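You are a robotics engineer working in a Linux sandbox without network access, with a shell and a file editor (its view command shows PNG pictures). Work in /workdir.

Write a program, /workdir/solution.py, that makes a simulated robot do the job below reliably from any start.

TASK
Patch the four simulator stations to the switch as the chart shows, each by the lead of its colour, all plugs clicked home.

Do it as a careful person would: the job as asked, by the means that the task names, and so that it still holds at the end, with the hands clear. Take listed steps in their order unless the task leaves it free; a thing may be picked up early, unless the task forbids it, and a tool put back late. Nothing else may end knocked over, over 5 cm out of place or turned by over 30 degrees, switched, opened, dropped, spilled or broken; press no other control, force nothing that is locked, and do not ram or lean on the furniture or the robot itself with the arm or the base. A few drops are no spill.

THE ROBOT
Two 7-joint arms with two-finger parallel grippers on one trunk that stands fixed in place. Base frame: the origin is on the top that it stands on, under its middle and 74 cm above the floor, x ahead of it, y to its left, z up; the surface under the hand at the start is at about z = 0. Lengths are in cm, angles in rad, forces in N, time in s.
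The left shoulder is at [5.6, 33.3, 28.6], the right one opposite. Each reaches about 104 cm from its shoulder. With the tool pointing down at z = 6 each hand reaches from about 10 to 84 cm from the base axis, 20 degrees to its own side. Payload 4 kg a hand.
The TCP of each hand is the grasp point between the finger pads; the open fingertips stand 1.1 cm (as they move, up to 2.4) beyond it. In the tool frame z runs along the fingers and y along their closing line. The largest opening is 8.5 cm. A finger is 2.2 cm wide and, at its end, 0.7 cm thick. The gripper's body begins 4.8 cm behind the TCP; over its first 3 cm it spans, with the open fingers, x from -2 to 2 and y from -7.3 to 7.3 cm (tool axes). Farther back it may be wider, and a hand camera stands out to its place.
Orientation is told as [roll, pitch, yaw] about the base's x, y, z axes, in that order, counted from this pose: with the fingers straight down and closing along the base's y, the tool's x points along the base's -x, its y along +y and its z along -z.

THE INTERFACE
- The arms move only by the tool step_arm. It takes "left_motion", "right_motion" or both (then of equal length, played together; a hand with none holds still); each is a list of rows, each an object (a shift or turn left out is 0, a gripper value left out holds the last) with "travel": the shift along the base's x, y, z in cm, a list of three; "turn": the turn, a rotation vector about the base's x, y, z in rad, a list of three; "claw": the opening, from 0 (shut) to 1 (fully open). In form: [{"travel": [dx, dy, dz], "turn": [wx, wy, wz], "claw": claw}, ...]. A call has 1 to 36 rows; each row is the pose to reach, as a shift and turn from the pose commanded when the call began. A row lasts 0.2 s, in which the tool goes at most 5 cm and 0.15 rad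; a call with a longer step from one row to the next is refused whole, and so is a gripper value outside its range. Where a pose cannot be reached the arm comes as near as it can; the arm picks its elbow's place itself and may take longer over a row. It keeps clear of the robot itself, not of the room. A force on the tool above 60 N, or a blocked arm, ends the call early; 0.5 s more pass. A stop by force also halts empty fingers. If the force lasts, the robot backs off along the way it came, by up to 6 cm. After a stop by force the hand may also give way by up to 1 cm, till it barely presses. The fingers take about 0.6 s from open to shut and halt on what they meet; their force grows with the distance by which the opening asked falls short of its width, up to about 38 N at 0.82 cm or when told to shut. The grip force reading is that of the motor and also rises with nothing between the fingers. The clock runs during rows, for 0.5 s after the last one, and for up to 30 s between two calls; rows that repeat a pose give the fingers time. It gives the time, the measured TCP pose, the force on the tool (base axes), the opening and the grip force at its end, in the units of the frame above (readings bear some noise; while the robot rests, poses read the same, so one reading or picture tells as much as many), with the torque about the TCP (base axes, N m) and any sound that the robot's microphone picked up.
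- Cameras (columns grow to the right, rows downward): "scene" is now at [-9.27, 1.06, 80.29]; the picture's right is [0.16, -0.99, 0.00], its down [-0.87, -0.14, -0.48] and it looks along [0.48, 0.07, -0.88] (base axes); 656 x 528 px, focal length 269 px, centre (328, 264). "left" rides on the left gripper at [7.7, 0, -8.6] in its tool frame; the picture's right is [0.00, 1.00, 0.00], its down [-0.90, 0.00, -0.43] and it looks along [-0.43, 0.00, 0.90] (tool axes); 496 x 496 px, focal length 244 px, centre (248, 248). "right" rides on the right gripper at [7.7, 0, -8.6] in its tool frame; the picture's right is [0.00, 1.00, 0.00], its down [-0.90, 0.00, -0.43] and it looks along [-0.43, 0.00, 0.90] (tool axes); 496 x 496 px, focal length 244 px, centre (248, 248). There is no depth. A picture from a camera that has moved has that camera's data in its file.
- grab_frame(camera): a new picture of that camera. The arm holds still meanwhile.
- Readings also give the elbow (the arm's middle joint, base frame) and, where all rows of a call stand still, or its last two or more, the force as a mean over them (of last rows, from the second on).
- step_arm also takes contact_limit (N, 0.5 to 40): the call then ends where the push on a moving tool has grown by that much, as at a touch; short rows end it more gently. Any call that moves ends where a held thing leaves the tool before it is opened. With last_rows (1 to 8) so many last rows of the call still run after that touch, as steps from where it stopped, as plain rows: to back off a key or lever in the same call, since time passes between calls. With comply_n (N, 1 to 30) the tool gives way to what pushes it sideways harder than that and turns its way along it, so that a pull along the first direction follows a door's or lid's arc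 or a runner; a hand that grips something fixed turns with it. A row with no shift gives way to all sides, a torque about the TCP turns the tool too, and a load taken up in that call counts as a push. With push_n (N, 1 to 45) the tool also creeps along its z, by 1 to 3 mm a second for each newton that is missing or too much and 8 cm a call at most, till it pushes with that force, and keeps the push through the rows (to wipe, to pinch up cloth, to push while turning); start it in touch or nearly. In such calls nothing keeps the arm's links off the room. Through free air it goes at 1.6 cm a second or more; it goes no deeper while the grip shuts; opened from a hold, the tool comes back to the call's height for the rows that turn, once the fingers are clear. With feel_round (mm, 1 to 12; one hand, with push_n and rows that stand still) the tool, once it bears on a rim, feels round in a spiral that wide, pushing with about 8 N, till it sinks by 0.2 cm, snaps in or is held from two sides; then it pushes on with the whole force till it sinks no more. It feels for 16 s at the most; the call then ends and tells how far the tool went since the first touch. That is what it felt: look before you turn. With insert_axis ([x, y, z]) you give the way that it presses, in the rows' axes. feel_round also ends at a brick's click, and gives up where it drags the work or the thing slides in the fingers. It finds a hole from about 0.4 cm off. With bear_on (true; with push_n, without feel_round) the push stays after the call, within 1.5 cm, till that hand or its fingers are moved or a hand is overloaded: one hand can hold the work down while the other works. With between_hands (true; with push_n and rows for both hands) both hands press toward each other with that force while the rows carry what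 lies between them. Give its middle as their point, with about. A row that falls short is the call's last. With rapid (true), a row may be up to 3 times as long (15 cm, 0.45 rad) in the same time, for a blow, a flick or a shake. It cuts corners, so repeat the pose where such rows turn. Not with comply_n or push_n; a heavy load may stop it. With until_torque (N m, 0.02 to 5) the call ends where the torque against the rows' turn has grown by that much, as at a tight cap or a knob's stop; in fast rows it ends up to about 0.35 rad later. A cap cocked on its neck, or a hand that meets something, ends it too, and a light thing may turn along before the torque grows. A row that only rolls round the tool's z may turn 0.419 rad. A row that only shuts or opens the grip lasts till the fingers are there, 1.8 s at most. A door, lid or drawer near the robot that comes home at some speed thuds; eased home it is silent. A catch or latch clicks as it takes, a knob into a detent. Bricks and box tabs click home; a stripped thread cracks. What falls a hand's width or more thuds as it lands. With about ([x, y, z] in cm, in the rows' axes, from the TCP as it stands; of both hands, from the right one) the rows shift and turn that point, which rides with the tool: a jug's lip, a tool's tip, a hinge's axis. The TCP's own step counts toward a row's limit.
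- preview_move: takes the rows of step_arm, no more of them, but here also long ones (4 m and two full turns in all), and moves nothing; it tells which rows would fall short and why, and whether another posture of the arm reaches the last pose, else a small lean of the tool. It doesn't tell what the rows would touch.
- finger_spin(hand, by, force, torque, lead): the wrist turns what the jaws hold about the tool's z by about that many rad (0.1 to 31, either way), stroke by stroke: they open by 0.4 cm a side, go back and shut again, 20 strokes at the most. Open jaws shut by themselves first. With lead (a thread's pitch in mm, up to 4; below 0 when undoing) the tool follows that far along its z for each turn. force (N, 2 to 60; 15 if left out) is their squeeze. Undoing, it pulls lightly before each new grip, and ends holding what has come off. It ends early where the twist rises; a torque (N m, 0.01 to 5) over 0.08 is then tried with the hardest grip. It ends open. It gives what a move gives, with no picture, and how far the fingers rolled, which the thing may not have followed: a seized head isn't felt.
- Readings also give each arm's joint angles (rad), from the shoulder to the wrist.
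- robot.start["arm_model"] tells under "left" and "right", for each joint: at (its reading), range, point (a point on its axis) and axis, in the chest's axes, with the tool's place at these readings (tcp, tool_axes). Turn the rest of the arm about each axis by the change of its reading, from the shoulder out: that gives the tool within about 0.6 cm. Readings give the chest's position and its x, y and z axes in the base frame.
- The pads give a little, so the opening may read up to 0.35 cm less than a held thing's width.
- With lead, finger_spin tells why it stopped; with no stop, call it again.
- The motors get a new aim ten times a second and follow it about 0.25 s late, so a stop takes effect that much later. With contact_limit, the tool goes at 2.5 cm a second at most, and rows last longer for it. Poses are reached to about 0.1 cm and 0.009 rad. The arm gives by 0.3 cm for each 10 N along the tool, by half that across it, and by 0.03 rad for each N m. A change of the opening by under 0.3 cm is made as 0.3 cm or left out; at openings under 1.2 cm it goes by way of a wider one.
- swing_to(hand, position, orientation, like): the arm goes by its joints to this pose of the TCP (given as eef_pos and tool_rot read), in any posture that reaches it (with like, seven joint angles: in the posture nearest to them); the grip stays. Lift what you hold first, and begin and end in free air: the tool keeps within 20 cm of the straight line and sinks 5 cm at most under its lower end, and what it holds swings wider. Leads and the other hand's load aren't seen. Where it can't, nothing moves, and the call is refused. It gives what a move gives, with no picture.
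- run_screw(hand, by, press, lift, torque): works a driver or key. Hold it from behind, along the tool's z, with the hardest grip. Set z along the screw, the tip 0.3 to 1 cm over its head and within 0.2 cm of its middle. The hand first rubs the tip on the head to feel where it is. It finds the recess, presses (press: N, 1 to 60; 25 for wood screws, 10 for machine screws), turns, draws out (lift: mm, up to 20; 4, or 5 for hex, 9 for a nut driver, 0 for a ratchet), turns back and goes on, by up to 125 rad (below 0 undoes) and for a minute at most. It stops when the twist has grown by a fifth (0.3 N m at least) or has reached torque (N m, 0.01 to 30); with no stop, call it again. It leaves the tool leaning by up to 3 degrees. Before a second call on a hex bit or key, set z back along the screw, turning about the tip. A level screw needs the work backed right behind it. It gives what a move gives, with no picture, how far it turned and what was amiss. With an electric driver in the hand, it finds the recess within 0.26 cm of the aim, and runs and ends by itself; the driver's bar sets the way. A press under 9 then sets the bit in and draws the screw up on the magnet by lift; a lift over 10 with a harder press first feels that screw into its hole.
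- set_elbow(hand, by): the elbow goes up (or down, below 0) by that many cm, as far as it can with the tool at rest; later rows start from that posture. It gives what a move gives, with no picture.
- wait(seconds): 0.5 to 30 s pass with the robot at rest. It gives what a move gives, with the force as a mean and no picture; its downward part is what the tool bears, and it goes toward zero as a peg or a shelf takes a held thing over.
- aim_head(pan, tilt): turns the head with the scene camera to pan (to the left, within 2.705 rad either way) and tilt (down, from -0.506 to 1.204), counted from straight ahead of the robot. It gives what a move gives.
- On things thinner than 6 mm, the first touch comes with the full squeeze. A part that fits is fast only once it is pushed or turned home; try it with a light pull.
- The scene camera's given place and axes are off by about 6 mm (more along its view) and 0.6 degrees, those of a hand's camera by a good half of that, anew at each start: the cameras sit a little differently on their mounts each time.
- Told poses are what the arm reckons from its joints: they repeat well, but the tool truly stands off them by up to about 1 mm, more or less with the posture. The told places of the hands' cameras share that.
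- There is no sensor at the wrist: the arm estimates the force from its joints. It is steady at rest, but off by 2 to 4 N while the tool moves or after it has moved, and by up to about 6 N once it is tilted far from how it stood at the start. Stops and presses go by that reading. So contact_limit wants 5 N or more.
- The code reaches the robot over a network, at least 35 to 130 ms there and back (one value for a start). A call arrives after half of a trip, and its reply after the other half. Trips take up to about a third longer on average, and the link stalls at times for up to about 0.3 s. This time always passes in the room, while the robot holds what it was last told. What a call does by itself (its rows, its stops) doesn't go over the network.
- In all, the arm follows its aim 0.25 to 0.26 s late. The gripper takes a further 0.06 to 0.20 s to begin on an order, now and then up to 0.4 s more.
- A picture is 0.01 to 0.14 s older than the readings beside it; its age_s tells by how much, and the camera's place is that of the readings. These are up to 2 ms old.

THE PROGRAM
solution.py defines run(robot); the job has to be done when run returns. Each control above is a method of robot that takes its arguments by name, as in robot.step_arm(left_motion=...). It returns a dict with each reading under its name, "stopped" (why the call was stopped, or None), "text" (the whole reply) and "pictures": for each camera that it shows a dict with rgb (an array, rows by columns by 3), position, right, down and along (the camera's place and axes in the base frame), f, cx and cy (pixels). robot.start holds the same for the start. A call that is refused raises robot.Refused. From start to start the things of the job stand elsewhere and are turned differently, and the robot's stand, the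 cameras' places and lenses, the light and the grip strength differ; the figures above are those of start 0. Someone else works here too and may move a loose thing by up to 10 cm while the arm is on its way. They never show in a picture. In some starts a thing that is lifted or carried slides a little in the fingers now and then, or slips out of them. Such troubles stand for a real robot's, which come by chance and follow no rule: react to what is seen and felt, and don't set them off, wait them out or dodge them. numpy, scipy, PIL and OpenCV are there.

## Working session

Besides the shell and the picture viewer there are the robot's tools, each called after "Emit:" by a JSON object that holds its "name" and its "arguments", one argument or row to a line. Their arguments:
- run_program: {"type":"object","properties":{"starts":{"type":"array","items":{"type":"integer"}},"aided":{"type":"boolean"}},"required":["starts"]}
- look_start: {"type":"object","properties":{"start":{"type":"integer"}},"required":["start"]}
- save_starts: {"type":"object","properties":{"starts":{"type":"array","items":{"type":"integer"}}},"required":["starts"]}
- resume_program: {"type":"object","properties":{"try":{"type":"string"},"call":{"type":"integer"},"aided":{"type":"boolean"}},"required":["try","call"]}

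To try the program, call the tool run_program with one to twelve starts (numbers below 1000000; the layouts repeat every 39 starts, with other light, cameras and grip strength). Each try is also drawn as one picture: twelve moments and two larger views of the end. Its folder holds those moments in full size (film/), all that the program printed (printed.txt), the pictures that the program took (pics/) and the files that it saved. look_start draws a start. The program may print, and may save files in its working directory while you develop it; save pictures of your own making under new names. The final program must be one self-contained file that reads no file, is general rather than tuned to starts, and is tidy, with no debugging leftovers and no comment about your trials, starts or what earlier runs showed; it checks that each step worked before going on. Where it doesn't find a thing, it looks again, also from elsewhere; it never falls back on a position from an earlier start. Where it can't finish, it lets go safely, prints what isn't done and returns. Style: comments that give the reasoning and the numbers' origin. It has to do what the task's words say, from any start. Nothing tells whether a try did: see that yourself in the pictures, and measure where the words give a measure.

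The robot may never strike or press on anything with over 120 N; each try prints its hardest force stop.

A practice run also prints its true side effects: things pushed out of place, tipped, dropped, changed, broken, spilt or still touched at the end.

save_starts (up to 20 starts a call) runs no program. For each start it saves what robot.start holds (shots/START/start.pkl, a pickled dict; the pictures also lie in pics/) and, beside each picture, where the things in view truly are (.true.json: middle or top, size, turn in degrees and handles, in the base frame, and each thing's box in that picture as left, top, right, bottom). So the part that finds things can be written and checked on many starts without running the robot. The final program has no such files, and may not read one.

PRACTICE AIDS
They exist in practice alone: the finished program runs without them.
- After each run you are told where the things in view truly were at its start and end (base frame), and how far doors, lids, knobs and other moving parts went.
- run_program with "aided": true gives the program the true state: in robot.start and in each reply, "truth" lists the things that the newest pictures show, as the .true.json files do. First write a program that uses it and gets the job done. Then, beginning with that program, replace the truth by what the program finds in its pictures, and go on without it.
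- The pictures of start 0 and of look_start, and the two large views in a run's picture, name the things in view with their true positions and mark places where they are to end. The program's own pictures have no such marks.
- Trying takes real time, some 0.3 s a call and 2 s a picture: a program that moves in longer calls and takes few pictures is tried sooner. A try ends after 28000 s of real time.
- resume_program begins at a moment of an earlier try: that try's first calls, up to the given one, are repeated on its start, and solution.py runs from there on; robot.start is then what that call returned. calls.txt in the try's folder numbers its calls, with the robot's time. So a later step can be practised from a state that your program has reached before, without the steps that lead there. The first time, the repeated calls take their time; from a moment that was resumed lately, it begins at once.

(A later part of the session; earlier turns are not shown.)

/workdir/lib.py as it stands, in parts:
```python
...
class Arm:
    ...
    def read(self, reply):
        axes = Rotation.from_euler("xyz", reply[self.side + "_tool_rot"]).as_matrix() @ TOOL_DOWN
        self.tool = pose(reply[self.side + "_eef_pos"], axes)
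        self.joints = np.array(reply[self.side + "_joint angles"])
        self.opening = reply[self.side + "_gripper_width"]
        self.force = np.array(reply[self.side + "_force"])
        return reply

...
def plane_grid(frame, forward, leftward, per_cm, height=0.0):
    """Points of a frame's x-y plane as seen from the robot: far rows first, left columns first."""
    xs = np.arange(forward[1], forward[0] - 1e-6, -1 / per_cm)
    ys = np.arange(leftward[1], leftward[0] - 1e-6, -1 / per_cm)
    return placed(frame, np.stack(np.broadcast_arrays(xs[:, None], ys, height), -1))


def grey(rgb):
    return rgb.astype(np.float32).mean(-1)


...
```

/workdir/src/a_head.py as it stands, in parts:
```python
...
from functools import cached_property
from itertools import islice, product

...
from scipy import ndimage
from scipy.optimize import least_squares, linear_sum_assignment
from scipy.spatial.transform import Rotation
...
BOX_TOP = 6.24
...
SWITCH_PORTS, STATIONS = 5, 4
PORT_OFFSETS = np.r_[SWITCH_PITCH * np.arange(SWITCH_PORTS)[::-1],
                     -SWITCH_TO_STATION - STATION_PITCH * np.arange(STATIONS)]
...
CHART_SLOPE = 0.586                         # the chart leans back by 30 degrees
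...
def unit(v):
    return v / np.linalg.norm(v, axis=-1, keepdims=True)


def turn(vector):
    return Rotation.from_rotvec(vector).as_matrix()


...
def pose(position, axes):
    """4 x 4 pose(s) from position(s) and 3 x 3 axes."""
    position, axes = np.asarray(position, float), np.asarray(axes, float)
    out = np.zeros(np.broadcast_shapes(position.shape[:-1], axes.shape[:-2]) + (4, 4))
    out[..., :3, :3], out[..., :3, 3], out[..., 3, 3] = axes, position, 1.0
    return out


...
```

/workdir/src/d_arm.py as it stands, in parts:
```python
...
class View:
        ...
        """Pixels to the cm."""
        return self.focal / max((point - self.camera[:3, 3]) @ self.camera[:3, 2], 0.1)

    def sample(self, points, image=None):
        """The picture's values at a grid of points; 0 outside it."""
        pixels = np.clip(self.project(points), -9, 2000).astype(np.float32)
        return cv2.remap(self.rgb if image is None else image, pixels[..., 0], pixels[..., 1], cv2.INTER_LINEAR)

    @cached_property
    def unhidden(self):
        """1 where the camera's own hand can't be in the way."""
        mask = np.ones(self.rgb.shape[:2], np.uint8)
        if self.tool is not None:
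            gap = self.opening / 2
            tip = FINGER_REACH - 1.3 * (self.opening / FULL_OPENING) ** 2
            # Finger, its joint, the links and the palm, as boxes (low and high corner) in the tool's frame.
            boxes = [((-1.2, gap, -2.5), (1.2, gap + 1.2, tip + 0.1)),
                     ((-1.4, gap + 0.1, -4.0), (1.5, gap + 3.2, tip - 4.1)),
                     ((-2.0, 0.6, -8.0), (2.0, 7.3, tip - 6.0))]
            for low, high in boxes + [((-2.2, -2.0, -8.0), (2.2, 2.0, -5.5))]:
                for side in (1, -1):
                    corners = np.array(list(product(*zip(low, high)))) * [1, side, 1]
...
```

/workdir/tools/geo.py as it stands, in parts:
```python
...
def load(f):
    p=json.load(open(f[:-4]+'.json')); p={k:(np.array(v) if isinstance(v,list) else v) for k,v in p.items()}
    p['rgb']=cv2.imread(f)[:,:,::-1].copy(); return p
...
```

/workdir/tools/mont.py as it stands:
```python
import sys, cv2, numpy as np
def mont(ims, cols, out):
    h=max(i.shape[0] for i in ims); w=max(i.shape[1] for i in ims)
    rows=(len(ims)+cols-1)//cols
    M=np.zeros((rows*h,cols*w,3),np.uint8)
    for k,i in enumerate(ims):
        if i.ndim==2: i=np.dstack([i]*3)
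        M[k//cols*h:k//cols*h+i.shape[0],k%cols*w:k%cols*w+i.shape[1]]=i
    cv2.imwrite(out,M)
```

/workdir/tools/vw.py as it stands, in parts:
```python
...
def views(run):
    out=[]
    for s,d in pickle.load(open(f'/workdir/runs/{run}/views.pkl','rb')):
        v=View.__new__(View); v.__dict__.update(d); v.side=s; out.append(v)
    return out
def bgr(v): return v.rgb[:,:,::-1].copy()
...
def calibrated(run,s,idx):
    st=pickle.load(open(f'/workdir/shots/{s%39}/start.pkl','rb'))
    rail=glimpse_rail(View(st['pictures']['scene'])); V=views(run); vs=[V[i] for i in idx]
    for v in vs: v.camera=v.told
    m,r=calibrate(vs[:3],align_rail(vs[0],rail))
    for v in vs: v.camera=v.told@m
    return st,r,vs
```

```bash
cd /workdir && cat src/e_rail.py src/h_bench.py tools/dev_gather.py tools/vw.py tools/build.sh tools/show.py
```

```text
# ---------------------------------------------------------------- seeing the rail and the chart

PORT_HALF = np.array([0.45, 0.63])          # of a port's dark window: across the row, along it


def plane_grid(frame, forward, leftward, per_cm, height=0.0):
    """Points of a frame's x-y plane as seen from the robot: far rows first, left columns first."""
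    xs = np.arange(forward[1], forward[0] - 1e-6, -1 / per_cm)
    ys = np.arange(leftward[1], leftward[0] - 1e-6, -1 / per_cm)
    return placed(frame, np.stack(np.broadcast_arrays(xs[:, None], ys, height), -1))


def grey(rgb):
    return rgb.astype(np.float32).mean(-1)


def port_points(rail):
    return placed(rail, [(0, y, BOX_TOP) for y in PORT_OFFSETS])


def glimpse_rail(view):
    """The rail to about 2 cm, from afar: a navy block with a row of white boxes on its right."""
    grid = plane_grid(np.eye(4), (15, 70), (-70, 80), 2, BOX_TOP)
    colours = view.sample(grid) / np.median(view.rgb.reshape(-1, 3), 0).clip(1)
    navy = np.clip((colours[..., 2] - colours[..., :2].max(-1)) / (colours.sum(-1) + 0.3), 0, 0.1) * 10
    block = ndimage.uniform_filter(navy, (18, 32))
    beside = np.roll(ndimage.uniform_filter(colours.min(-1), (12, 40)), -44, 1)
    score = block * np.clip(beside, 0, 1)
    best = np.unravel_index(score.argmax(), score.shape)
    if score[best] < 0.25:
        return None
    # The block's front face shows too, so its middle lies about on the row of ports.
    return pose([grid[best][0], grid[best][1] - PORT_OFFSETS[2], 0], np.eye(3))


def _window_edge(half_rows, half_columns, per_cm):
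    """A picture of the distance in cm from a port window's edge, below 0 inside."""
    rows, columns = np.mgrid[-half_rows:half_rows + 1, -half_columns:half_columns + 1] / per_cm
    return np.maximum(np.abs(rows) - PORT_HALF[0], np.abs(columns) - PORT_HALF[1]).astype(np.float32)


def _edges(view, grid, per_cm):
    """Edge strength; glare can make a window lighter than its box, but its edges stay."""
    image = np.log(view.sample(grid, grey(view.rgb)) + 25)
    edges = ndimage.gaussian_gradient_magnitude(image, 0.06 * per_cm)
    return (edges * ndimage.minimum_filter(view.sample(grid, view.unhidden), 7)).astype(np.float32)


def align_rail(view, rail):
    """The rail to a few mm, by the row of dark windows in the white stations; None if that isn't seen."""
    per_cm, reach, rim = 8, 5, 1.5
    pattern = np.tanh(_window_edge(round(rim * per_cm), round(rim * per_cm), per_cm) / 0.25)
    best_score, best = 0.62, None
    for yaw in np.arange(-0.2, 0.21, 0.02):
        turned, scores = rail @ pose([0, 0, 0], turn(yaw * Z)), 0
        for y in PORT_OFFSETS[SWITCH_PORTS:]:
            grid = plane_grid(turned, (-rim - reach, rim + reach), (y - rim - reach, y + rim + reach), per_cm, BOX_TOP)
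            scores += cv2.matchTemplate(view.sample(grid, grey(view.rgb)), pattern, cv2.TM_CCOEFF_NORMED) / STATIONS
        _, score, _, (column, row) = cv2.minMaxLoc(scores)
        if score > best_score:
            best_score, best = score, turned @ pose([reach - row / per_cm, reach - column / per_cm, 0], np.eye(3))
    return best


def spot_ports(view, rail, reach):
    """{port: its middle in the picture} for the open ports seen within reach of where they should be."""
    per_cm, found = 25, {}
    pattern = np.exp(-(_window_edge(20, 24, per_cm) / 0.11) ** 2)
    for port, y in enumerate(PORT_OFFSETS):
        grid = plane_grid(rail, (-0.8 - reach, 0.8 + reach), (y - 0.96 - reach, y + 0.96 + reach), per_cm, BOX_TOP)
        scores = cv2.matchTemplate(_edges(view, grid, per_cm), pattern, cv2.TM_CCOEFF_NORMED)
        _, score, _, (column, row) = cv2.minMaxLoc(scores)
        if score > 0.48:
            top = np.where(scores > score - 0.03, scores - score + 0.03, 0)
            row, column = ndimage.center_of_mass(top)
            found[port] = view.project(placed(rail, [reach - row / per_cm, y + reach - column / per_cm, BOX_TOP]))
    return found


def calibrate(views, rail):
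    """The camera's mount and the rail's pose that explain the ports in all views; None if none does.

    The hand turns between the views, which tells a shifted camera from a shifted rail.
    """
    expected = np.array([0.4, 0.4, 0.4, 0.007, 0.007, 0.007])       # the mounts' stated scatter

    def unpack(x):
        return nudged(np.eye(4), x[:6]), rail @ pose([x[6], x[7], 0], turn(x[8] * Z))

    def misfit(x):
        mount, moved = unpack(x)
        points = port_points(moved)
        pixels = [view.project(points[port], view.told @ mount) - pixel for view, port, pixel in sightings]
        return np.r_[np.ravel(pixels) / 0.5, x[:6] / expected]

    for reach in (1.0, 0.32):
        sightings = [(view, port, pixel) for view in views for port, pixel in spot_ports(view, rail, reach).items()]
        if len(sightings) < 4 * len(views):
            return None
        fit = least_squares(misfit, np.zeros(9), loss="soft_l1", x_scale=np.r_[expected, 0.4, 0.4, 0.01])
        mount, rail = unpack(fit.x)
        for view in views:
            view.camera = view.told @ mount
    return (mount, rail) if np.median(np.abs(fit.fun[:-6])) < 2 else None

# ---------------------------------------------------------------- the job

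class Bench:
    """What is known of the bench, and the moves through free air."""

    def __init__(self, robot):
        self.robot = robot
        self.arms = [Arm(robot, "right"), Arm(robot, "left")]
        self.rail = None
        self.chart_foot = 7.0       # from the row of ports; cautious until it is measured
        self.filled = {}            # port: colour of the lead that has clicked into it

    def other(self, arm):
        return self.arms[arm is self.arms[0]]

    def room(self, arm, other_joints=None):
        other = self.other(arm)
        return Room(self.rail if arm.rail is None else arm.rail, self.chart_foot, self.filled, arm.linkage,
                    other.linkage, other.joints if other_joints is None else other_joints)

    def travel(self, arm, posture, goal=None):
        way = self.room(arm).swings(arm.joints, posture)
        if way is None:
            raise Setback(f"no free way for the {arm.side} arm")
        arm.swing(way, goal)

    def park(self, arm):
        """Out of the other arm's way, with the wrist left as it is if that is shorter."""
        if not arm.parked:
            flipped = PARKED * [1, 1, 1, 1, 1, -1, 1] - [0, 0, 0, 0, np.pi, 0, 0]
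            options = np.array([PARKED, flipped, flipped + [0, 0, 0, 0, 5.6, 0, 0]])
            options[:, 6] = np.clip(arm.joints[6], -2.6, 2.6)
            self.travel(arm, options[np.argmin(swing_length(arm.joints, options))])
            arm.parked = True

    def best_reach(self, arm, goals, costs):
        """Of the poses, the one best reached high above everything: (cost, posture, pose), or None."""
        room = self.room(arm, PARKED)
        seeds = np.array([arm.joints, [0.3, 0.6, -0.3, 1.6, 0.2, 1.3, 2.0], [0.3, 0.6, -0.3, 1.6, 0.2, 1.3, -1.0]])
        goals, costs = np.repeat(goals, len(seeds), 0), np.repeat(costs, len(seeds))
        q, found = arm.linkage.solve(goals, np.resize(seeds, (len(goals), 7)))
        slack = room.slack(q, aloft=True)
        costs = np.where(found & (slack > 0), costs + swing_length(arm.joints, q) - 0.3 * np.minimum(slack, 3), np.inf)
        best = np.argmin(costs)
        return (costs[best], q[best], goals[best]) if np.isfinite(costs[best]) else None

    def aim(self, arm, target, distance, headings, tilt=(0.0, 0.0)):
        """The best viewpoint on a target; the hand may lean by 20 degrees more to get there."""
        leans = [(0, 0), (0.35, 0), (-0.35, 0), (0, 0.35), (0, -0.35)]
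        goals = [viewing_pose(target, distance, heading, np.add(tilt, lean)) for heading in headings for lean in leans]
        return self.best_reach(arm, np.array(goals), np.tile([0, 1, 1, 1, 1], len(headings)))

    def view_from(self, arm, viewpoint):
        self.park(self.other(arm))
        self.travel(arm, *viewpoint[1:])
        return arm.picture()

    def find_rail(self):
        """The rail's rough place, from the head; if it isn't seen, from other angles."""
        self.rail = glimpse_rail(View(self.robot.start["pictures"]["scene"]))
        for pan in (0.2, 0.7, -0.4):
            if self.rail is None:
                self.robot.aim_head(pan=pan, tilt=1.0)
                self.rail = glimpse_rail(View(self.robot.grab_frame(camera="scene")["pictures"]["scene"]))
        if self.rail is None:
            raise Setback("the switch was not found")

    def survey(self, arm):
        """Measure the rail with this arm's camera, and that camera's mount with it; gives the views."""
        stations, middle, switch = placed(self.rail, [(0, y, BOX_TOP) for y in (-13, -5, 5)])
        for distance in (0, 3, 7):
            sights = [(middle, 25, (0, 0.2, -0.2)), (stations, 21, (0.75, 0.6)), (switch, 21, (-0.75, -0.6))]
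            views = []
            for target, far, headings in sights:
                viewpoint = (self.aim(arm, target, far + distance, headings)
                             or self.aim(arm, middle, far + distance + 4, headings))
                if viewpoint:
                    views.append(self.view_from(arm, viewpoint))
            rail = align_rail(views[0], self.rail) if len(views) > 1 else None
            found = rail is not None and calibrate(views, rail)
            if found:
                arm.mount, arm.rail = found
                self.rail = arm.rail
                return views
        raise Setback(f"the {arm.side} camera could not measure the ports")

import pickle,time
def run(robot):
    np.set_printoptions(precision=3,suppress=True,linewidth=200)
    LOG=[]
    pic=Arm.picture
    def picture(self):
        v=pic(self); LOG.append((self.side,v)); return v
    Arm.picture=picture
    b=Bench(robot); b.find_rail()
    T=robot.start.get('truth',[])
    try:
      for arm in (b.arms if b.rail[1,3]<30 else b.arms[::-1]):
        try:
            b.survey(arm)
            print(arm.side,'mount',arm.mount[:3,3],Rotation.from_matrix(arm.mount[:3,:3]).as_rotvec(),'rail',arm.rail[:3,3],arm.rail[1,0],len(LOG))
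        except Setback as e: print('SETBACK',e)
        if len(LOG)<=3:
            for y in (-13,3):
                vp=b.aim(arm,placed(b.rail,[12,y,9]),33,(0,.2,-.2),(0,-0.2)); print('chart',vp is not None)
                if vp: b.view_from(arm,vp)
        for x,y in ((-12,3),(-15,-12)):
            vp=b.aim(arm,placed(b.rail,[x,y,0]),25,np.arange(-3,3,.5))
            if vp: b.view_from(arm,vp)
    finally:
        pickle.dump([(s,dict(rgb=v.rgb,told=v.told,camera=v.camera,focal=v.focal,centre=v.centre,tool=v.tool,opening=v.opening)) for s,v in LOG],open('views.pkl','wb'))
import sys,pickle,glob; sys.path.insert(0,'/workdir'); sys.path.insert(0,'/workdir/tools')
from lib import *
from mont import mont
np.set_printoptions(precision=2,suppress=True,linewidth=200)
def views(run):
    out=[]
    for s,d in pickle.load(open(f'/workdir/runs/{run}/views.pkl','rb')):
        v=View.__new__(View); v.__dict__.update(d); v.side=s; out.append(v)
    return out
def bgr(v): return v.rgb[:,:,::-1].copy()
def edge(im,mask,col=(0,255,0)):
    c,_=cv2.findContours(mask.astype(np.uint8),cv2.RETR_LIST,cv2.CHAIN_APPROX_NONE); cv2.drawContours(im,c,-1,col,1); return im
def calibrated(run,s,idx):
    st=pickle.load(open(f'/workdir/shots/{s%39}/start.pkl','rb'))
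    rail=glimpse_rail(View(st['pictures']['scene'])); V=views(run); vs=[V[i] for i in idx]
    for v in vs: v.camera=v.told
    m,r=calibrate(vs[:3],align_rail(vs[0],rail))
    for v in vs: v.camera=v.told@m
    return st,r,vs
#!/bin/bash
# build.sh [extra dev file appended]
cd /workdir; cat src/[a-z]_*.py > lib.py; cp lib.py solution.py
if [ -n "$1" ]; then cat "$1" >> solution.py; fi
python -m py_compile solution.py
import sys,glob,os; sys.path.insert(0,'/workdir/tools')
from mont import *
d=sys.argv[1]
if d=='last': d=sorted(glob.glob('/workdir/runs/*'))[-1]
f=sorted(glob.glob(d+'/pics/*.png'))
sel=sys.argv[2] if len(sys.argv)>2 else '3:'
if ':' in sel: f=eval('f['+sel+']')
else: f=[x for x in f if int(os.path.basename(x).split('_')[0]) in eval('['+sel+']')]
cols=int(sys.argv[3]) if len(sys.argv)>3 else 4
k=float(sys.argv[4]) if len(sys.argv)>4 else 1
ims=[]
for x in f:
    im=cv2.imread(x)
    if 'scene' in x: im=cv2.resize(im[100:400,180:480],(496,496),interpolation=cv2.INTER_CUBIC)
    im=cv2.resize(im,None,fx=k,fy=k,interpolation=cv2.INTER_AREA)
    cv2.putText(im,os.path.basename(x)[:-4],(3,14),0,.5,(0,0,255),2); ims.append(im)
mont(ims,cols,'/workdir/v/a.png'); print(len(f))
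```

View /workdir/start0/pics/000_scene.png

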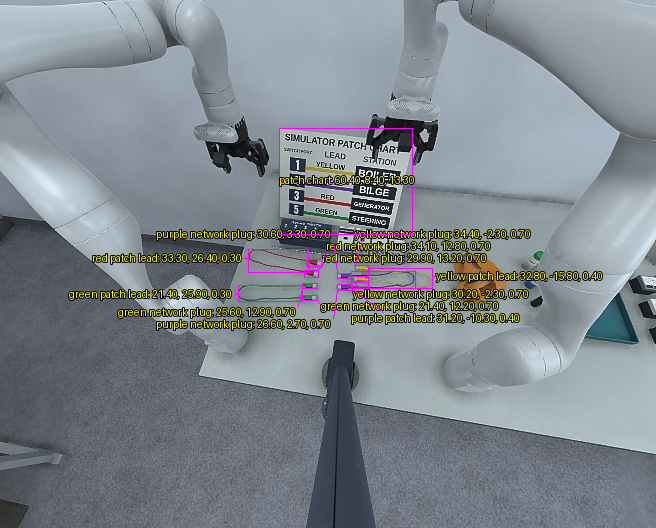

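```bash
cd /workdir && cat > tools/t8.py <<'E'
from vw import *
ims=[]
for run,idx in (('010_start1',(0,3,5)),('010_start13',(0,4,6)),('010_start18',(0,3,5))):
    V=views(run)
    for i in idx: ims.append(bgr(V[i]))
mont(ims,3,'/workdir/v/a.png')
E
python tools/t8.py; cat tools/t7.py; python - <<'E'
import json
d=json.load(open('/workdir/shots/1/pics/000_scene.true.json')) if False else None
import glob
f=glob.glob('/workdir/shots/1/**/*scene.true.json',recursive=True)[0]
print(open(f).read()[:3500])
E
```

```text
from vw import *
ims=[]
for s in (1,13,18):
    st,r,V=calibrated(f'010_start{s}',s,range(7))
    fr=r@pose([8.8,0,0],turn(-(np.pi/2-np.arctan(CHART_SLOPE))*Y))
    g=plane_grid(fr,(0,31),(-40,24),8)
    for v in (View(st['pictures']['scene']),V[3],V[4]): ims.append(v.sample(g)[:,:,::-1])
    g=plane_grid(r,(-1,6),(-27,16),12,BOX_TOP)
    for v in V[:3]: ims.append(v.sample(g)[:,:,::-1])
mont(ims,3,'/workdir/v/a.png')
{"time_s": 0.0, "things": [{"name": "red patch lead", "centre": [30.7, 37.8, 0.4], "corners": [[28.9, 46.8, 0.6], [29.7, 27.4, 0.7], [33.6, 26.5, 0.7], [32.1, 47.0, 0.4]], "top_z": 0.7, "box": [277, 251, 329, 277]}, {"name": "red network plug", "centre": [30.1, 24.8, 0.7], "size": [1.4, 1.3, 3.7], "yaw": -173.0, "tilt": 90, "foot_top_z": [0.0, 1.3], "box": [322, 276, 335, 283]}, {"name": "red network plug", "centre": [34.0, 23.9, 0.7], "size": [1.4, 1.3, 3.7], "yaw": -171.0, "tilt": 90, "foot_top_z": [0.0, 1.3], "box": [329, 269, 342, 275]}, {"name": "yellow patch lead", "centre": [31.5, 3.0, 0.3], "corners": [[29.5, 14.0, 0.7], [29.7, -6.2, 0.2], [33.1, -6.1, 0.2], [33.7, 13.9, 0.7]], "top_z": 0.7, "box": [356, 285, 416, 322]}, {"name": "yellow network plug", "centre": [29.5, 16.6, 0.7], "size": [1.4, 1.3, 3.7], "yaw": -1.0, "tilt": 90, "foot_top_z":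 [0.0, 1.3], "box": [344, 287, 357, 295]}, {"name": "yellow network plug", "centre": [33.7, 16.6, 0.7], "size": [1.4, 1.3, 3.7], "yaw": -1.0, "tilt": 90, "foot_top_z": [0.0, 1.3], "box": [349, 278, 362, 286]}, {"name": "green patch lead", "centre": [26.1, 44.9, 0.3], "corners": [[24.5, 54.0, 0.0], [23.7, 34.0, 0.7], [28.1, 34.2, 0.7], [27.7, 54.1, 0.0]], "top_z": 0.7, "box": [255, 252, 304, 282]}, {"name": "green network plug", "centre": [23.7, 31.4, 0.7], "size": [1.4, 1.3, 3.7], "yaw": -180.0, "tilt": 90, "foot_top_z": [0.0, 1.3], "box": [297, 281, 310, 289]}, {"name": "green network plug", "centre": [27.8, 31.5, 0.7], "size": [1.4, 1.3, 3.7], "yaw": 174.0, "tilt": 89, "foot_top_z": [0.0, 1.3], "box": [304, 272, 315, 280]}, {"name": "purple patch lead", "centre": [31.0, -12.6, 0.3], "corners": [[24.9, -3.4, 0.7], [33.1, -21.8, 0.2], [36.1, -20.4, 0.2], [28.7, -1.8, 0.8]], "top_z": 0.8, "box": [399, 316, 463, 338]}, {"name": "purple network plug", "centre": [23.8, -1.0, 0.7], "size": [1.4, 1.3, 3.7], "yaw": 23.0, "tilt": 90, "foot_top_z": [0.0, 1.3], "box": [384, 326, 399, 331]}, {"name": "purple network plug", "centre": [27.7, 0.7, 0.7], "size": [1.4, 1.3, 3.7], "yaw": 24.0, "tilt": 88, "foot_top_z": [0.0, 1.4], "box": [384, 313, 399, 319]}, {"name": "patch chart", "centre": [59.6, 17.9, 13.3], "size": [42.0, 19.3, 26.5], "yaw": -90.0, "tilt": 0, "foot_top_z": [0.0, 26.5], "box": [324, 152, 438, 269]}, {"name": "orange cloth", "centre": [34.7, -30.3, 1.9], "corners": [[26.4, -28.0, 1.3], [35.7, -40.4, 0.1], [44.4, -27.1, 2.8], [31.1, -22.5, 1.9]], "top_z": 5.1, "own_corners": [[27.6, -24.1, 2.8], [32.4, -30.0, 0.1], [30.6, -36.3, 0.1], [41.6, -23.2, 0.1]], "lies_open": 0.27, "box": [464, 310, 525, 366]}]}
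```

View /workdir/v/a.png

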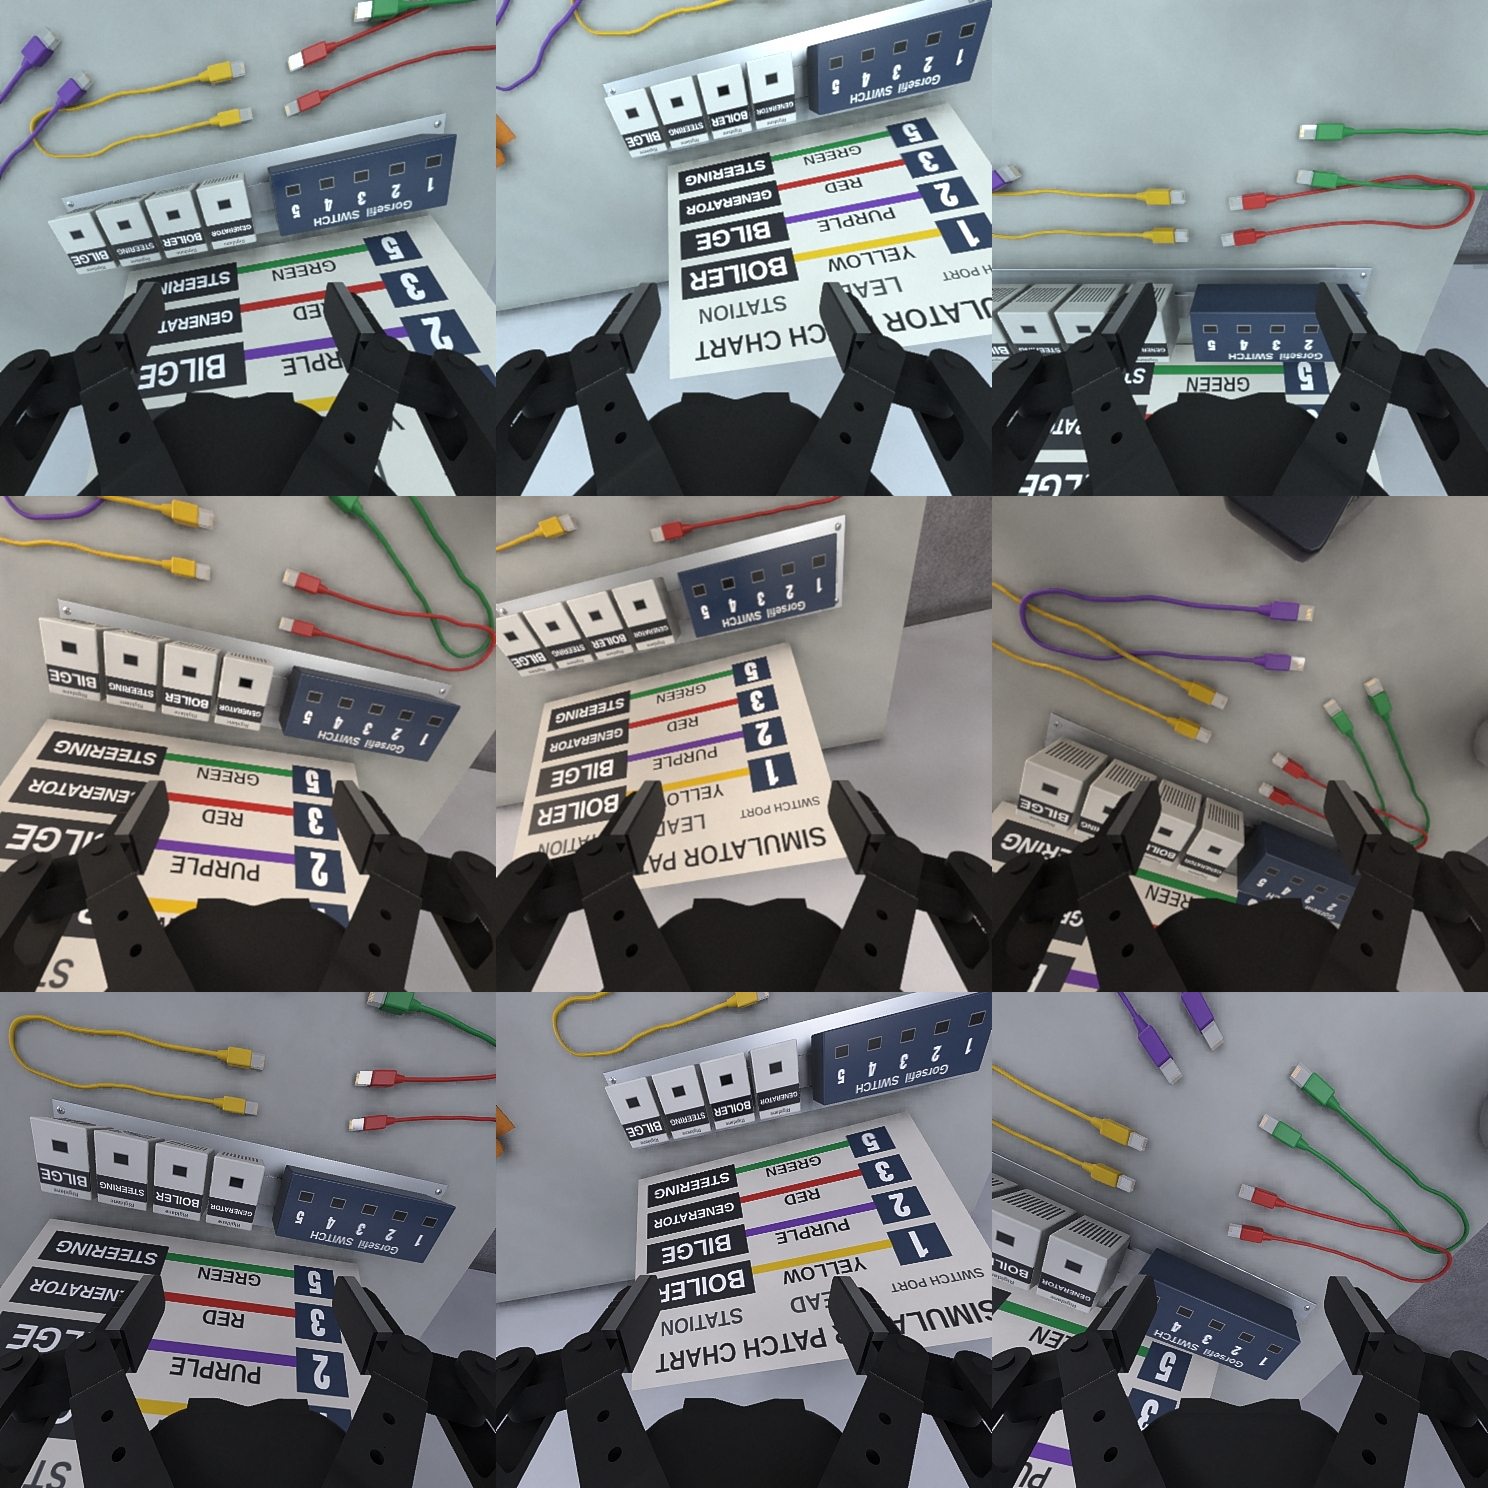

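```bash
cd /workdir && cat > src/f_chart.py <<'E'

# ---------------------------------------------------------------- reading the chart

# Hues in degrees (middle, half width).  The gaps leave out the orange cloth and the navy switch.
HUES = {"red": (359, 14), "yellow": (48, 12), "green": (138, 30), "purple": (272, 24)}


def colour_strengths(rgb):
    """{colour: picture of how far each pixel lies from grey toward it}, with the colour cast taken out."""
    image = rgb.astype(np.float32)
    samples = image[::4, ::4].reshape(-1, 3)
    # Bench, wall, paper and stations are all neutral, and they fill most of the lighter half.
    light = np.median(samples[samples.min(1) >= np.percentile(samples.min(1), 55)], 0).clip(1)
    hue, saturation, value = np.moveaxis(cv2.cvtColor(image / light, cv2.COLOR_RGB2HSV), -1, 0)
    chroma = saturation * value
    return {name: chroma * (np.abs((hue - middle + 180) % 360 - 180) < half) * (saturation > 0.16)
            for name, (middle, half) in HUES.items()}


def chart_face(rail, foot, yaw):
    """The chart's frame: x up its slope from the bench, y along it, z out of its face."""
    return rail @ pose([foot, -8.0, 0], turn(yaw * Z) @ turn((np.arctan(CHART_SLOPE) - np.pi / 2) * Y))


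def locate_chart(views, rail):
    """The plane on which the views' prints fall together; None if they do on none."""
    greys = [cv2.GaussianBlur(grey(view.rgb), (0, 0), 1.2) for view in views]

    def agreement(foot, yaw):
        grid = plane_grid(chart_face(rail, foot, yaw), (6, 22), (-13, 13), 3)
        seen = [(view.sample(grid, image), view.sample(grid, view.unhidden) > 0) for view, image in zip(views, greys)]
        pairs = [(a[both], b[both]) for (a, in_a), (b, in_b) in combinations(seen, 2) for both in [in_a & in_b]
                 if both.sum() > 400]
        return np.average([np.corrcoef(a, b)[0, 1] for a, b in pairs], weights=[len(a) for a, _ in pairs]) if pairs else 0

    foot, yaw = 10.0, 0.0
    for feet, yaws in ((np.arange(-5, 5.1, 0.5), (-0.08, 0, 0.08)), (np.arange(-0.6, 0.7, 0.15), np.arange(-0.08, 0.09, 0.016))):
        score, foot, yaw = max((agreement(foot + a, yaw + b), foot + a, yaw + b) for a in feet for b in yaws)
    return chart_face(rail, foot, yaw) if score > 0.7 else None


def lettering(view, grid):
    """The light print on the dark plate in the grid's middle, cut out at a fixed size; None if it is partly hidden."""
    patch = view.sample(grid, grey(view.rgb))
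    seen = view.sample(grid, view.unhidden) > 0
    if seen.mean() < 0.7:
        return None
    dark = patch < np.percentile(patch[seen], (10, 97)).mean()
    labels, count = ndimage.label(dark & seen)
    rows, columns = labels.shape
    middle = labels[rows // 3:-rows // 3, columns // 4:-columns // 4]
    if not middle.any():
        return None
    plate = np.zeros(labels.shape, np.uint8)
    cv2.fillConvexPoly(plate, cv2.convexHull(cv2.findNonZero(np.uint8(labels == np.bincount(middle[middle > 0]).argmax()))), 1)
    letters = ~dark & ndimage.binary_erosion(plate, iterations=2)
    if letters.sum() < 20 or (ndimage.binary_dilation(letters, iterations=4) & ~seen).any():
        return None
    left, top, width, height = cv2.boundingRect(np.uint8(letters))
    cut = cv2.resize(patch[top:top + height, left:left + width], (64, 16), interpolation=cv2.INTER_AREA)
    cut = cv2.GaussianBlur(cut, (0, 0), 1.0).ravel()
    return unit(cut - cut.mean())


def port_labels(views, rail):
    """For each port the cut-outs of its digit or its station's name, printed on the box behind it."""
    labels = []
    for port, y in enumerate(PORT_OFFSETS):
        behind, half = ((1.0, 3.35), 1.3) if port < SWITCH_PORTS else ((1.6, 4.2), 2.4)
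        grid = plane_grid(rail, behind, (y - half, y + half), 20, BOX_TOP)
        labels.append([cut for view in views for cut in [lettering(view, grid)] if cut is not None])
    return labels


def chart_rows(views, chart):
    """{colour: (cut-outs of the digit left of its stripe, cut-outs of the name right of it)}."""
    grid, rows = plane_grid(chart, (0, 28), (-32, 32), 6), {}
    for view in views:
        for colour, strength in view.colours.items():
            _, _, boxes, _ = cv2.connectedComponentsWithStats(np.uint8(view.sample(grid, strength) > 0.15))
            for left, top, width, height, area in boxes[1:]:
                # A whole stripe is about 17 cm long and level.
                if 14 * 6 < width < 20 * 6 and area > 0.6 * width * height:
                    up, start, end = 28 - (top + height / 2) / 6, 32 - left / 6, 32 - (left + width) / 6
                    for cuts, span in zip(rows.setdefault(colour, ([], [])), ((start, start + 6.5), (end - 15.5, end))):
                        cut = lettering(view, plane_grid(chart, (up - 2.0, up + 3.0), span, 10))
                        cuts += [] if cut is None else [cut]
    return rows


def read_chart(rows, labels):
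    """{colour: (switch port, station port)} by matching print with print; None if any match is in doubt."""
    if len(rows) != STATIONS or not all(labels) or not all(all(row) for row in rows.values()):
        return None
    ports = []
    for side, among in enumerate((range(SWITCH_PORTS), range(SWITCH_PORTS, len(PORT_OFFSETS)))):
        likeness = np.array([[np.max(np.array(row[side]) @ np.array(labels[port]).T) for port in among]
                             for row in rows.values()])
        best, second = np.sort(likeness, 1)[:, :-3:-1].T
        chosen = likeness.argmax(1)
        if len(set(chosen)) < STATIONS or (best < 0.6).any() or (best - second < 0.08).any():
            return None
        ports.append([among[i] for i in chosen])
    return dict(zip(rows, zip(*ports)))
E
python - <<'E'
import re
p='/workdir/src/a_head.py'; s=open(p).read()
s=s.replace("from itertools import islice, product","from itertools import combinations, islice, product").replace("least_squares, linear_sum_assignment","least_squares")
open(p,'w').write(s)
p='/workdir/src/d_arm.py'; s=open(p).read()
s=s.replace('''    @cached_property
    def unhidden(self):''','''    @cached_property
    def colours(self):
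        return colour_strengths(self.rgb)

    @cached_property
    def unhidden(self):''')
open(p,'w').write(s)
E
tools/build.sh; cat > tools/t8.py <<'E'
from vw import *
import time
ims=[]
for s in (1,13,18):
    st,r,V=calibrated(f'010_start{s}',s,range(7))
    t=time.time(); ch=locate_chart(V[:5],r); 
    loc=np.linalg.inv(r)@ch
    print(s,'foot',loc[:3,3],'yaw',loc[0,1],time.time()-t)
    lab=port_labels(V[:5],r); rows=chart_rows(V[:5],ch)
    print([len(l) for l in lab],{c:(len(a),len(b)) for c,(a,b) in rows.items()})
    print(read_chart(rows,lab))
    for side,among in enumerate((range(5),range(5,9))):
        print(np.array([[np.max(np.array(row[side]) @ np.array(lab[p]).T) if row[side] and lab[p] else 0 for p in among] for row in rows.values()]))
    for l in lab+[x for r_ in rows.values() for x in r_]:
        for k in range(4):
            c=l[k].reshape(16,64) if k<len(l) else np.zeros((16,64))
            ims.append(cv2.cvtColor(np.uint8(np.clip(128+c*2000,0,255)),cv2.COLOR_GRAY2BGR))
mont(ims,17,'/workdir/v/a.png')
E
python tools/t8.py
```

```text
1 foot [ 7.85 -8.    0.  ] yaw -2.4430982517219095e-20 0.34575629234313965
[4, 4, 4, 4, 4, 4, 4, 4, 3] {'green': (4, 4), 'red': (2, 2), 'yellow': (2, 1), 'purple': (2, 1)}
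{'green': (4, 7), 'red': (2, 5), 'yellow': (0, 6), 'purple': (1, 8)}
[[0.18 0.24 0.48 0.31 0.91]
 [0.6  0.67 0.99 0.46 0.67]
 [0.99 0.36 0.62 0.53 0.22]
 [0.52 0.96 0.58 0.3  0.35]]
[[ 0.22  0.17  0.89  0.1 ]
 [ 0.79  0.07  0.13  0.  ]
 [-0.04  0.91  0.04  0.06]
 [-0.09 -0.    0.14  0.98]]
13 foot [ 9.65 -8.    0.  ] yaw -0.031994538946280106 0.3270080089569092
[5, 5, 5, 4, 4, 4, 4, 4, 4] {'red': (3, 2), 'green': (5, 4), 'purple': (2, 2), 'yellow': (1, 0)}
None
[[0.57 0.65 0.97 0.4  0.58]
 [0.35 0.37 0.57 0.46 0.94]
 [0.43 0.97 0.58 0.11 0.32]
 [0.98 0.44 0.58 0.53 0.17]]
[[ 0.84  0.19  0.22  0.09]
 [ 0.15 -0.13  0.87  0.06]
 [-0.1   0.05  0.05  0.98]
 [ 0.    0.    0.    0.  ]]
18 foot [ 9.5 -8.   0. ] yaw -0.03199453894628011 0.3594076633453369
[4, 5, 4, 4, 4, 5, 4, 4, 4] {'red': (3, 2), 'green': (5, 4), 'purple': (2, 2), 'yellow': (1, 0)}
None
[[0.5  0.57 0.96 0.36 0.59]
 [0.14 0.21 0.54 0.32 0.96]
 [0.34 0.97 0.58 0.1  0.23]
 [0.97 0.42 0.56 0.43 0.22]]
[[0.73 0.14 0.01 0.04]
 [0.12 0.13 0.9  0.12]
 [0.26 0.08 0.22 0.98]
 [0.   0.   0.   0.  ]]
```

View /workdir/v/a.png

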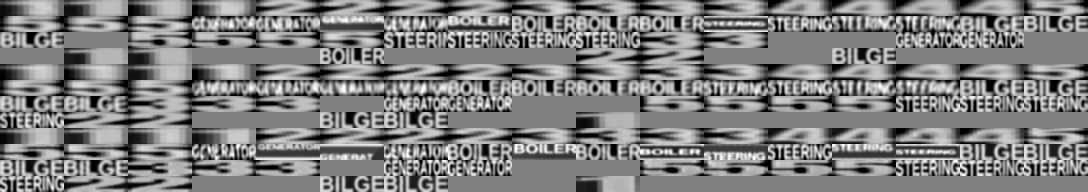

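```bash
cd /workdir && python - <<'E'
p='/workdir/src/f_chart.py'; s=open(p).read()
old=s[s.index("    letters = ~dark & ndimage.binary_erosion"):s.index("    left, top, width, height = cv2.boundingRect")]
new='''    _, marks, boxes, _ = cv2.connectedComponentsWithStats(np.uint8(~dark & ndimage.binary_erosion(plate, iterations=2)))
    # Slivers of the plate's light surround are lower or thinner than letters.
    letters = np.isin(marks, np.flatnonzero((boxes[:, 3] > rows / 8) & (boxes[:, 4] > 1.5 * boxes[:, 3]))[1:])
    if not letters.any() or (ndimage.binary_dilation(letters, iterations=4) & ~seen).any():
        return None
'''
s=s.replace(old,new).replace("labels, count = ndimage","labels, _ = ndimage")
open(p,'w').write(s)
E
tools/build.sh; python tools/t8.py | grep -v '^ \[\|^\[\['; cat > tools/t9.py <<'E'
from vw import *
ims=[]
COL=dict(red=(0,0,255),yellow=(0,255,255),green=(0,255,0),purple=(255,0,200))
for run,idx in (('010_start1',(0,3,5,10)),('010_start13',(0,4,6,11)),('010_start18',(0,3,5,10)),('010_start31',(0,9,10,21))):
    V=views(run)
    for i in idx:
        o=np.zeros((496,496,3))
        for c,s in V[i].colours.items(): o+=np.clip(s*2,0,1)[...,None]*COL[c]
        ims.append(cv2.resize(np.uint8(o.clip(0,255)),None,fx=.7,fy=.7,interpolation=cv2.INTER_AREA))
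mont(ims,4,'/workdir/v/a.png')
E
python tools/t9.py
```

```text
1 foot [ 7.85 -8.    0.  ] yaw -2.4430982517219095e-20 0.2718026638031006
[4, 4, 4, 4, 4, 4, 4, 4, 3] {'green': (4, 4), 'red': (2, 2), 'yellow': (2, 1), 'purple': (2, 1)}
{'green': (4, 7), 'red': (2, 5), 'yellow': (0, 6), 'purple': (1, 8)}
13 foot [ 9.65 -8.    0.  ] yaw -0.031994538946280106 0.2741520404815674
[5, 5, 5, 4, 4, 4, 4, 4, 4] {'red': (3, 2), 'green': (5, 4), 'purple': (2, 2), 'yellow': (1, 0)}
None
18 foot [ 9.5 -8.   0. ] yaw -0.03199453894628011 0.26807665824890137
[4, 5, 4, 4, 4, 5, 4, 4, 4] {'red': (3, 2), 'green': (5, 4), 'purple': (2, 2), 'yellow': (1, 0)}
None
```

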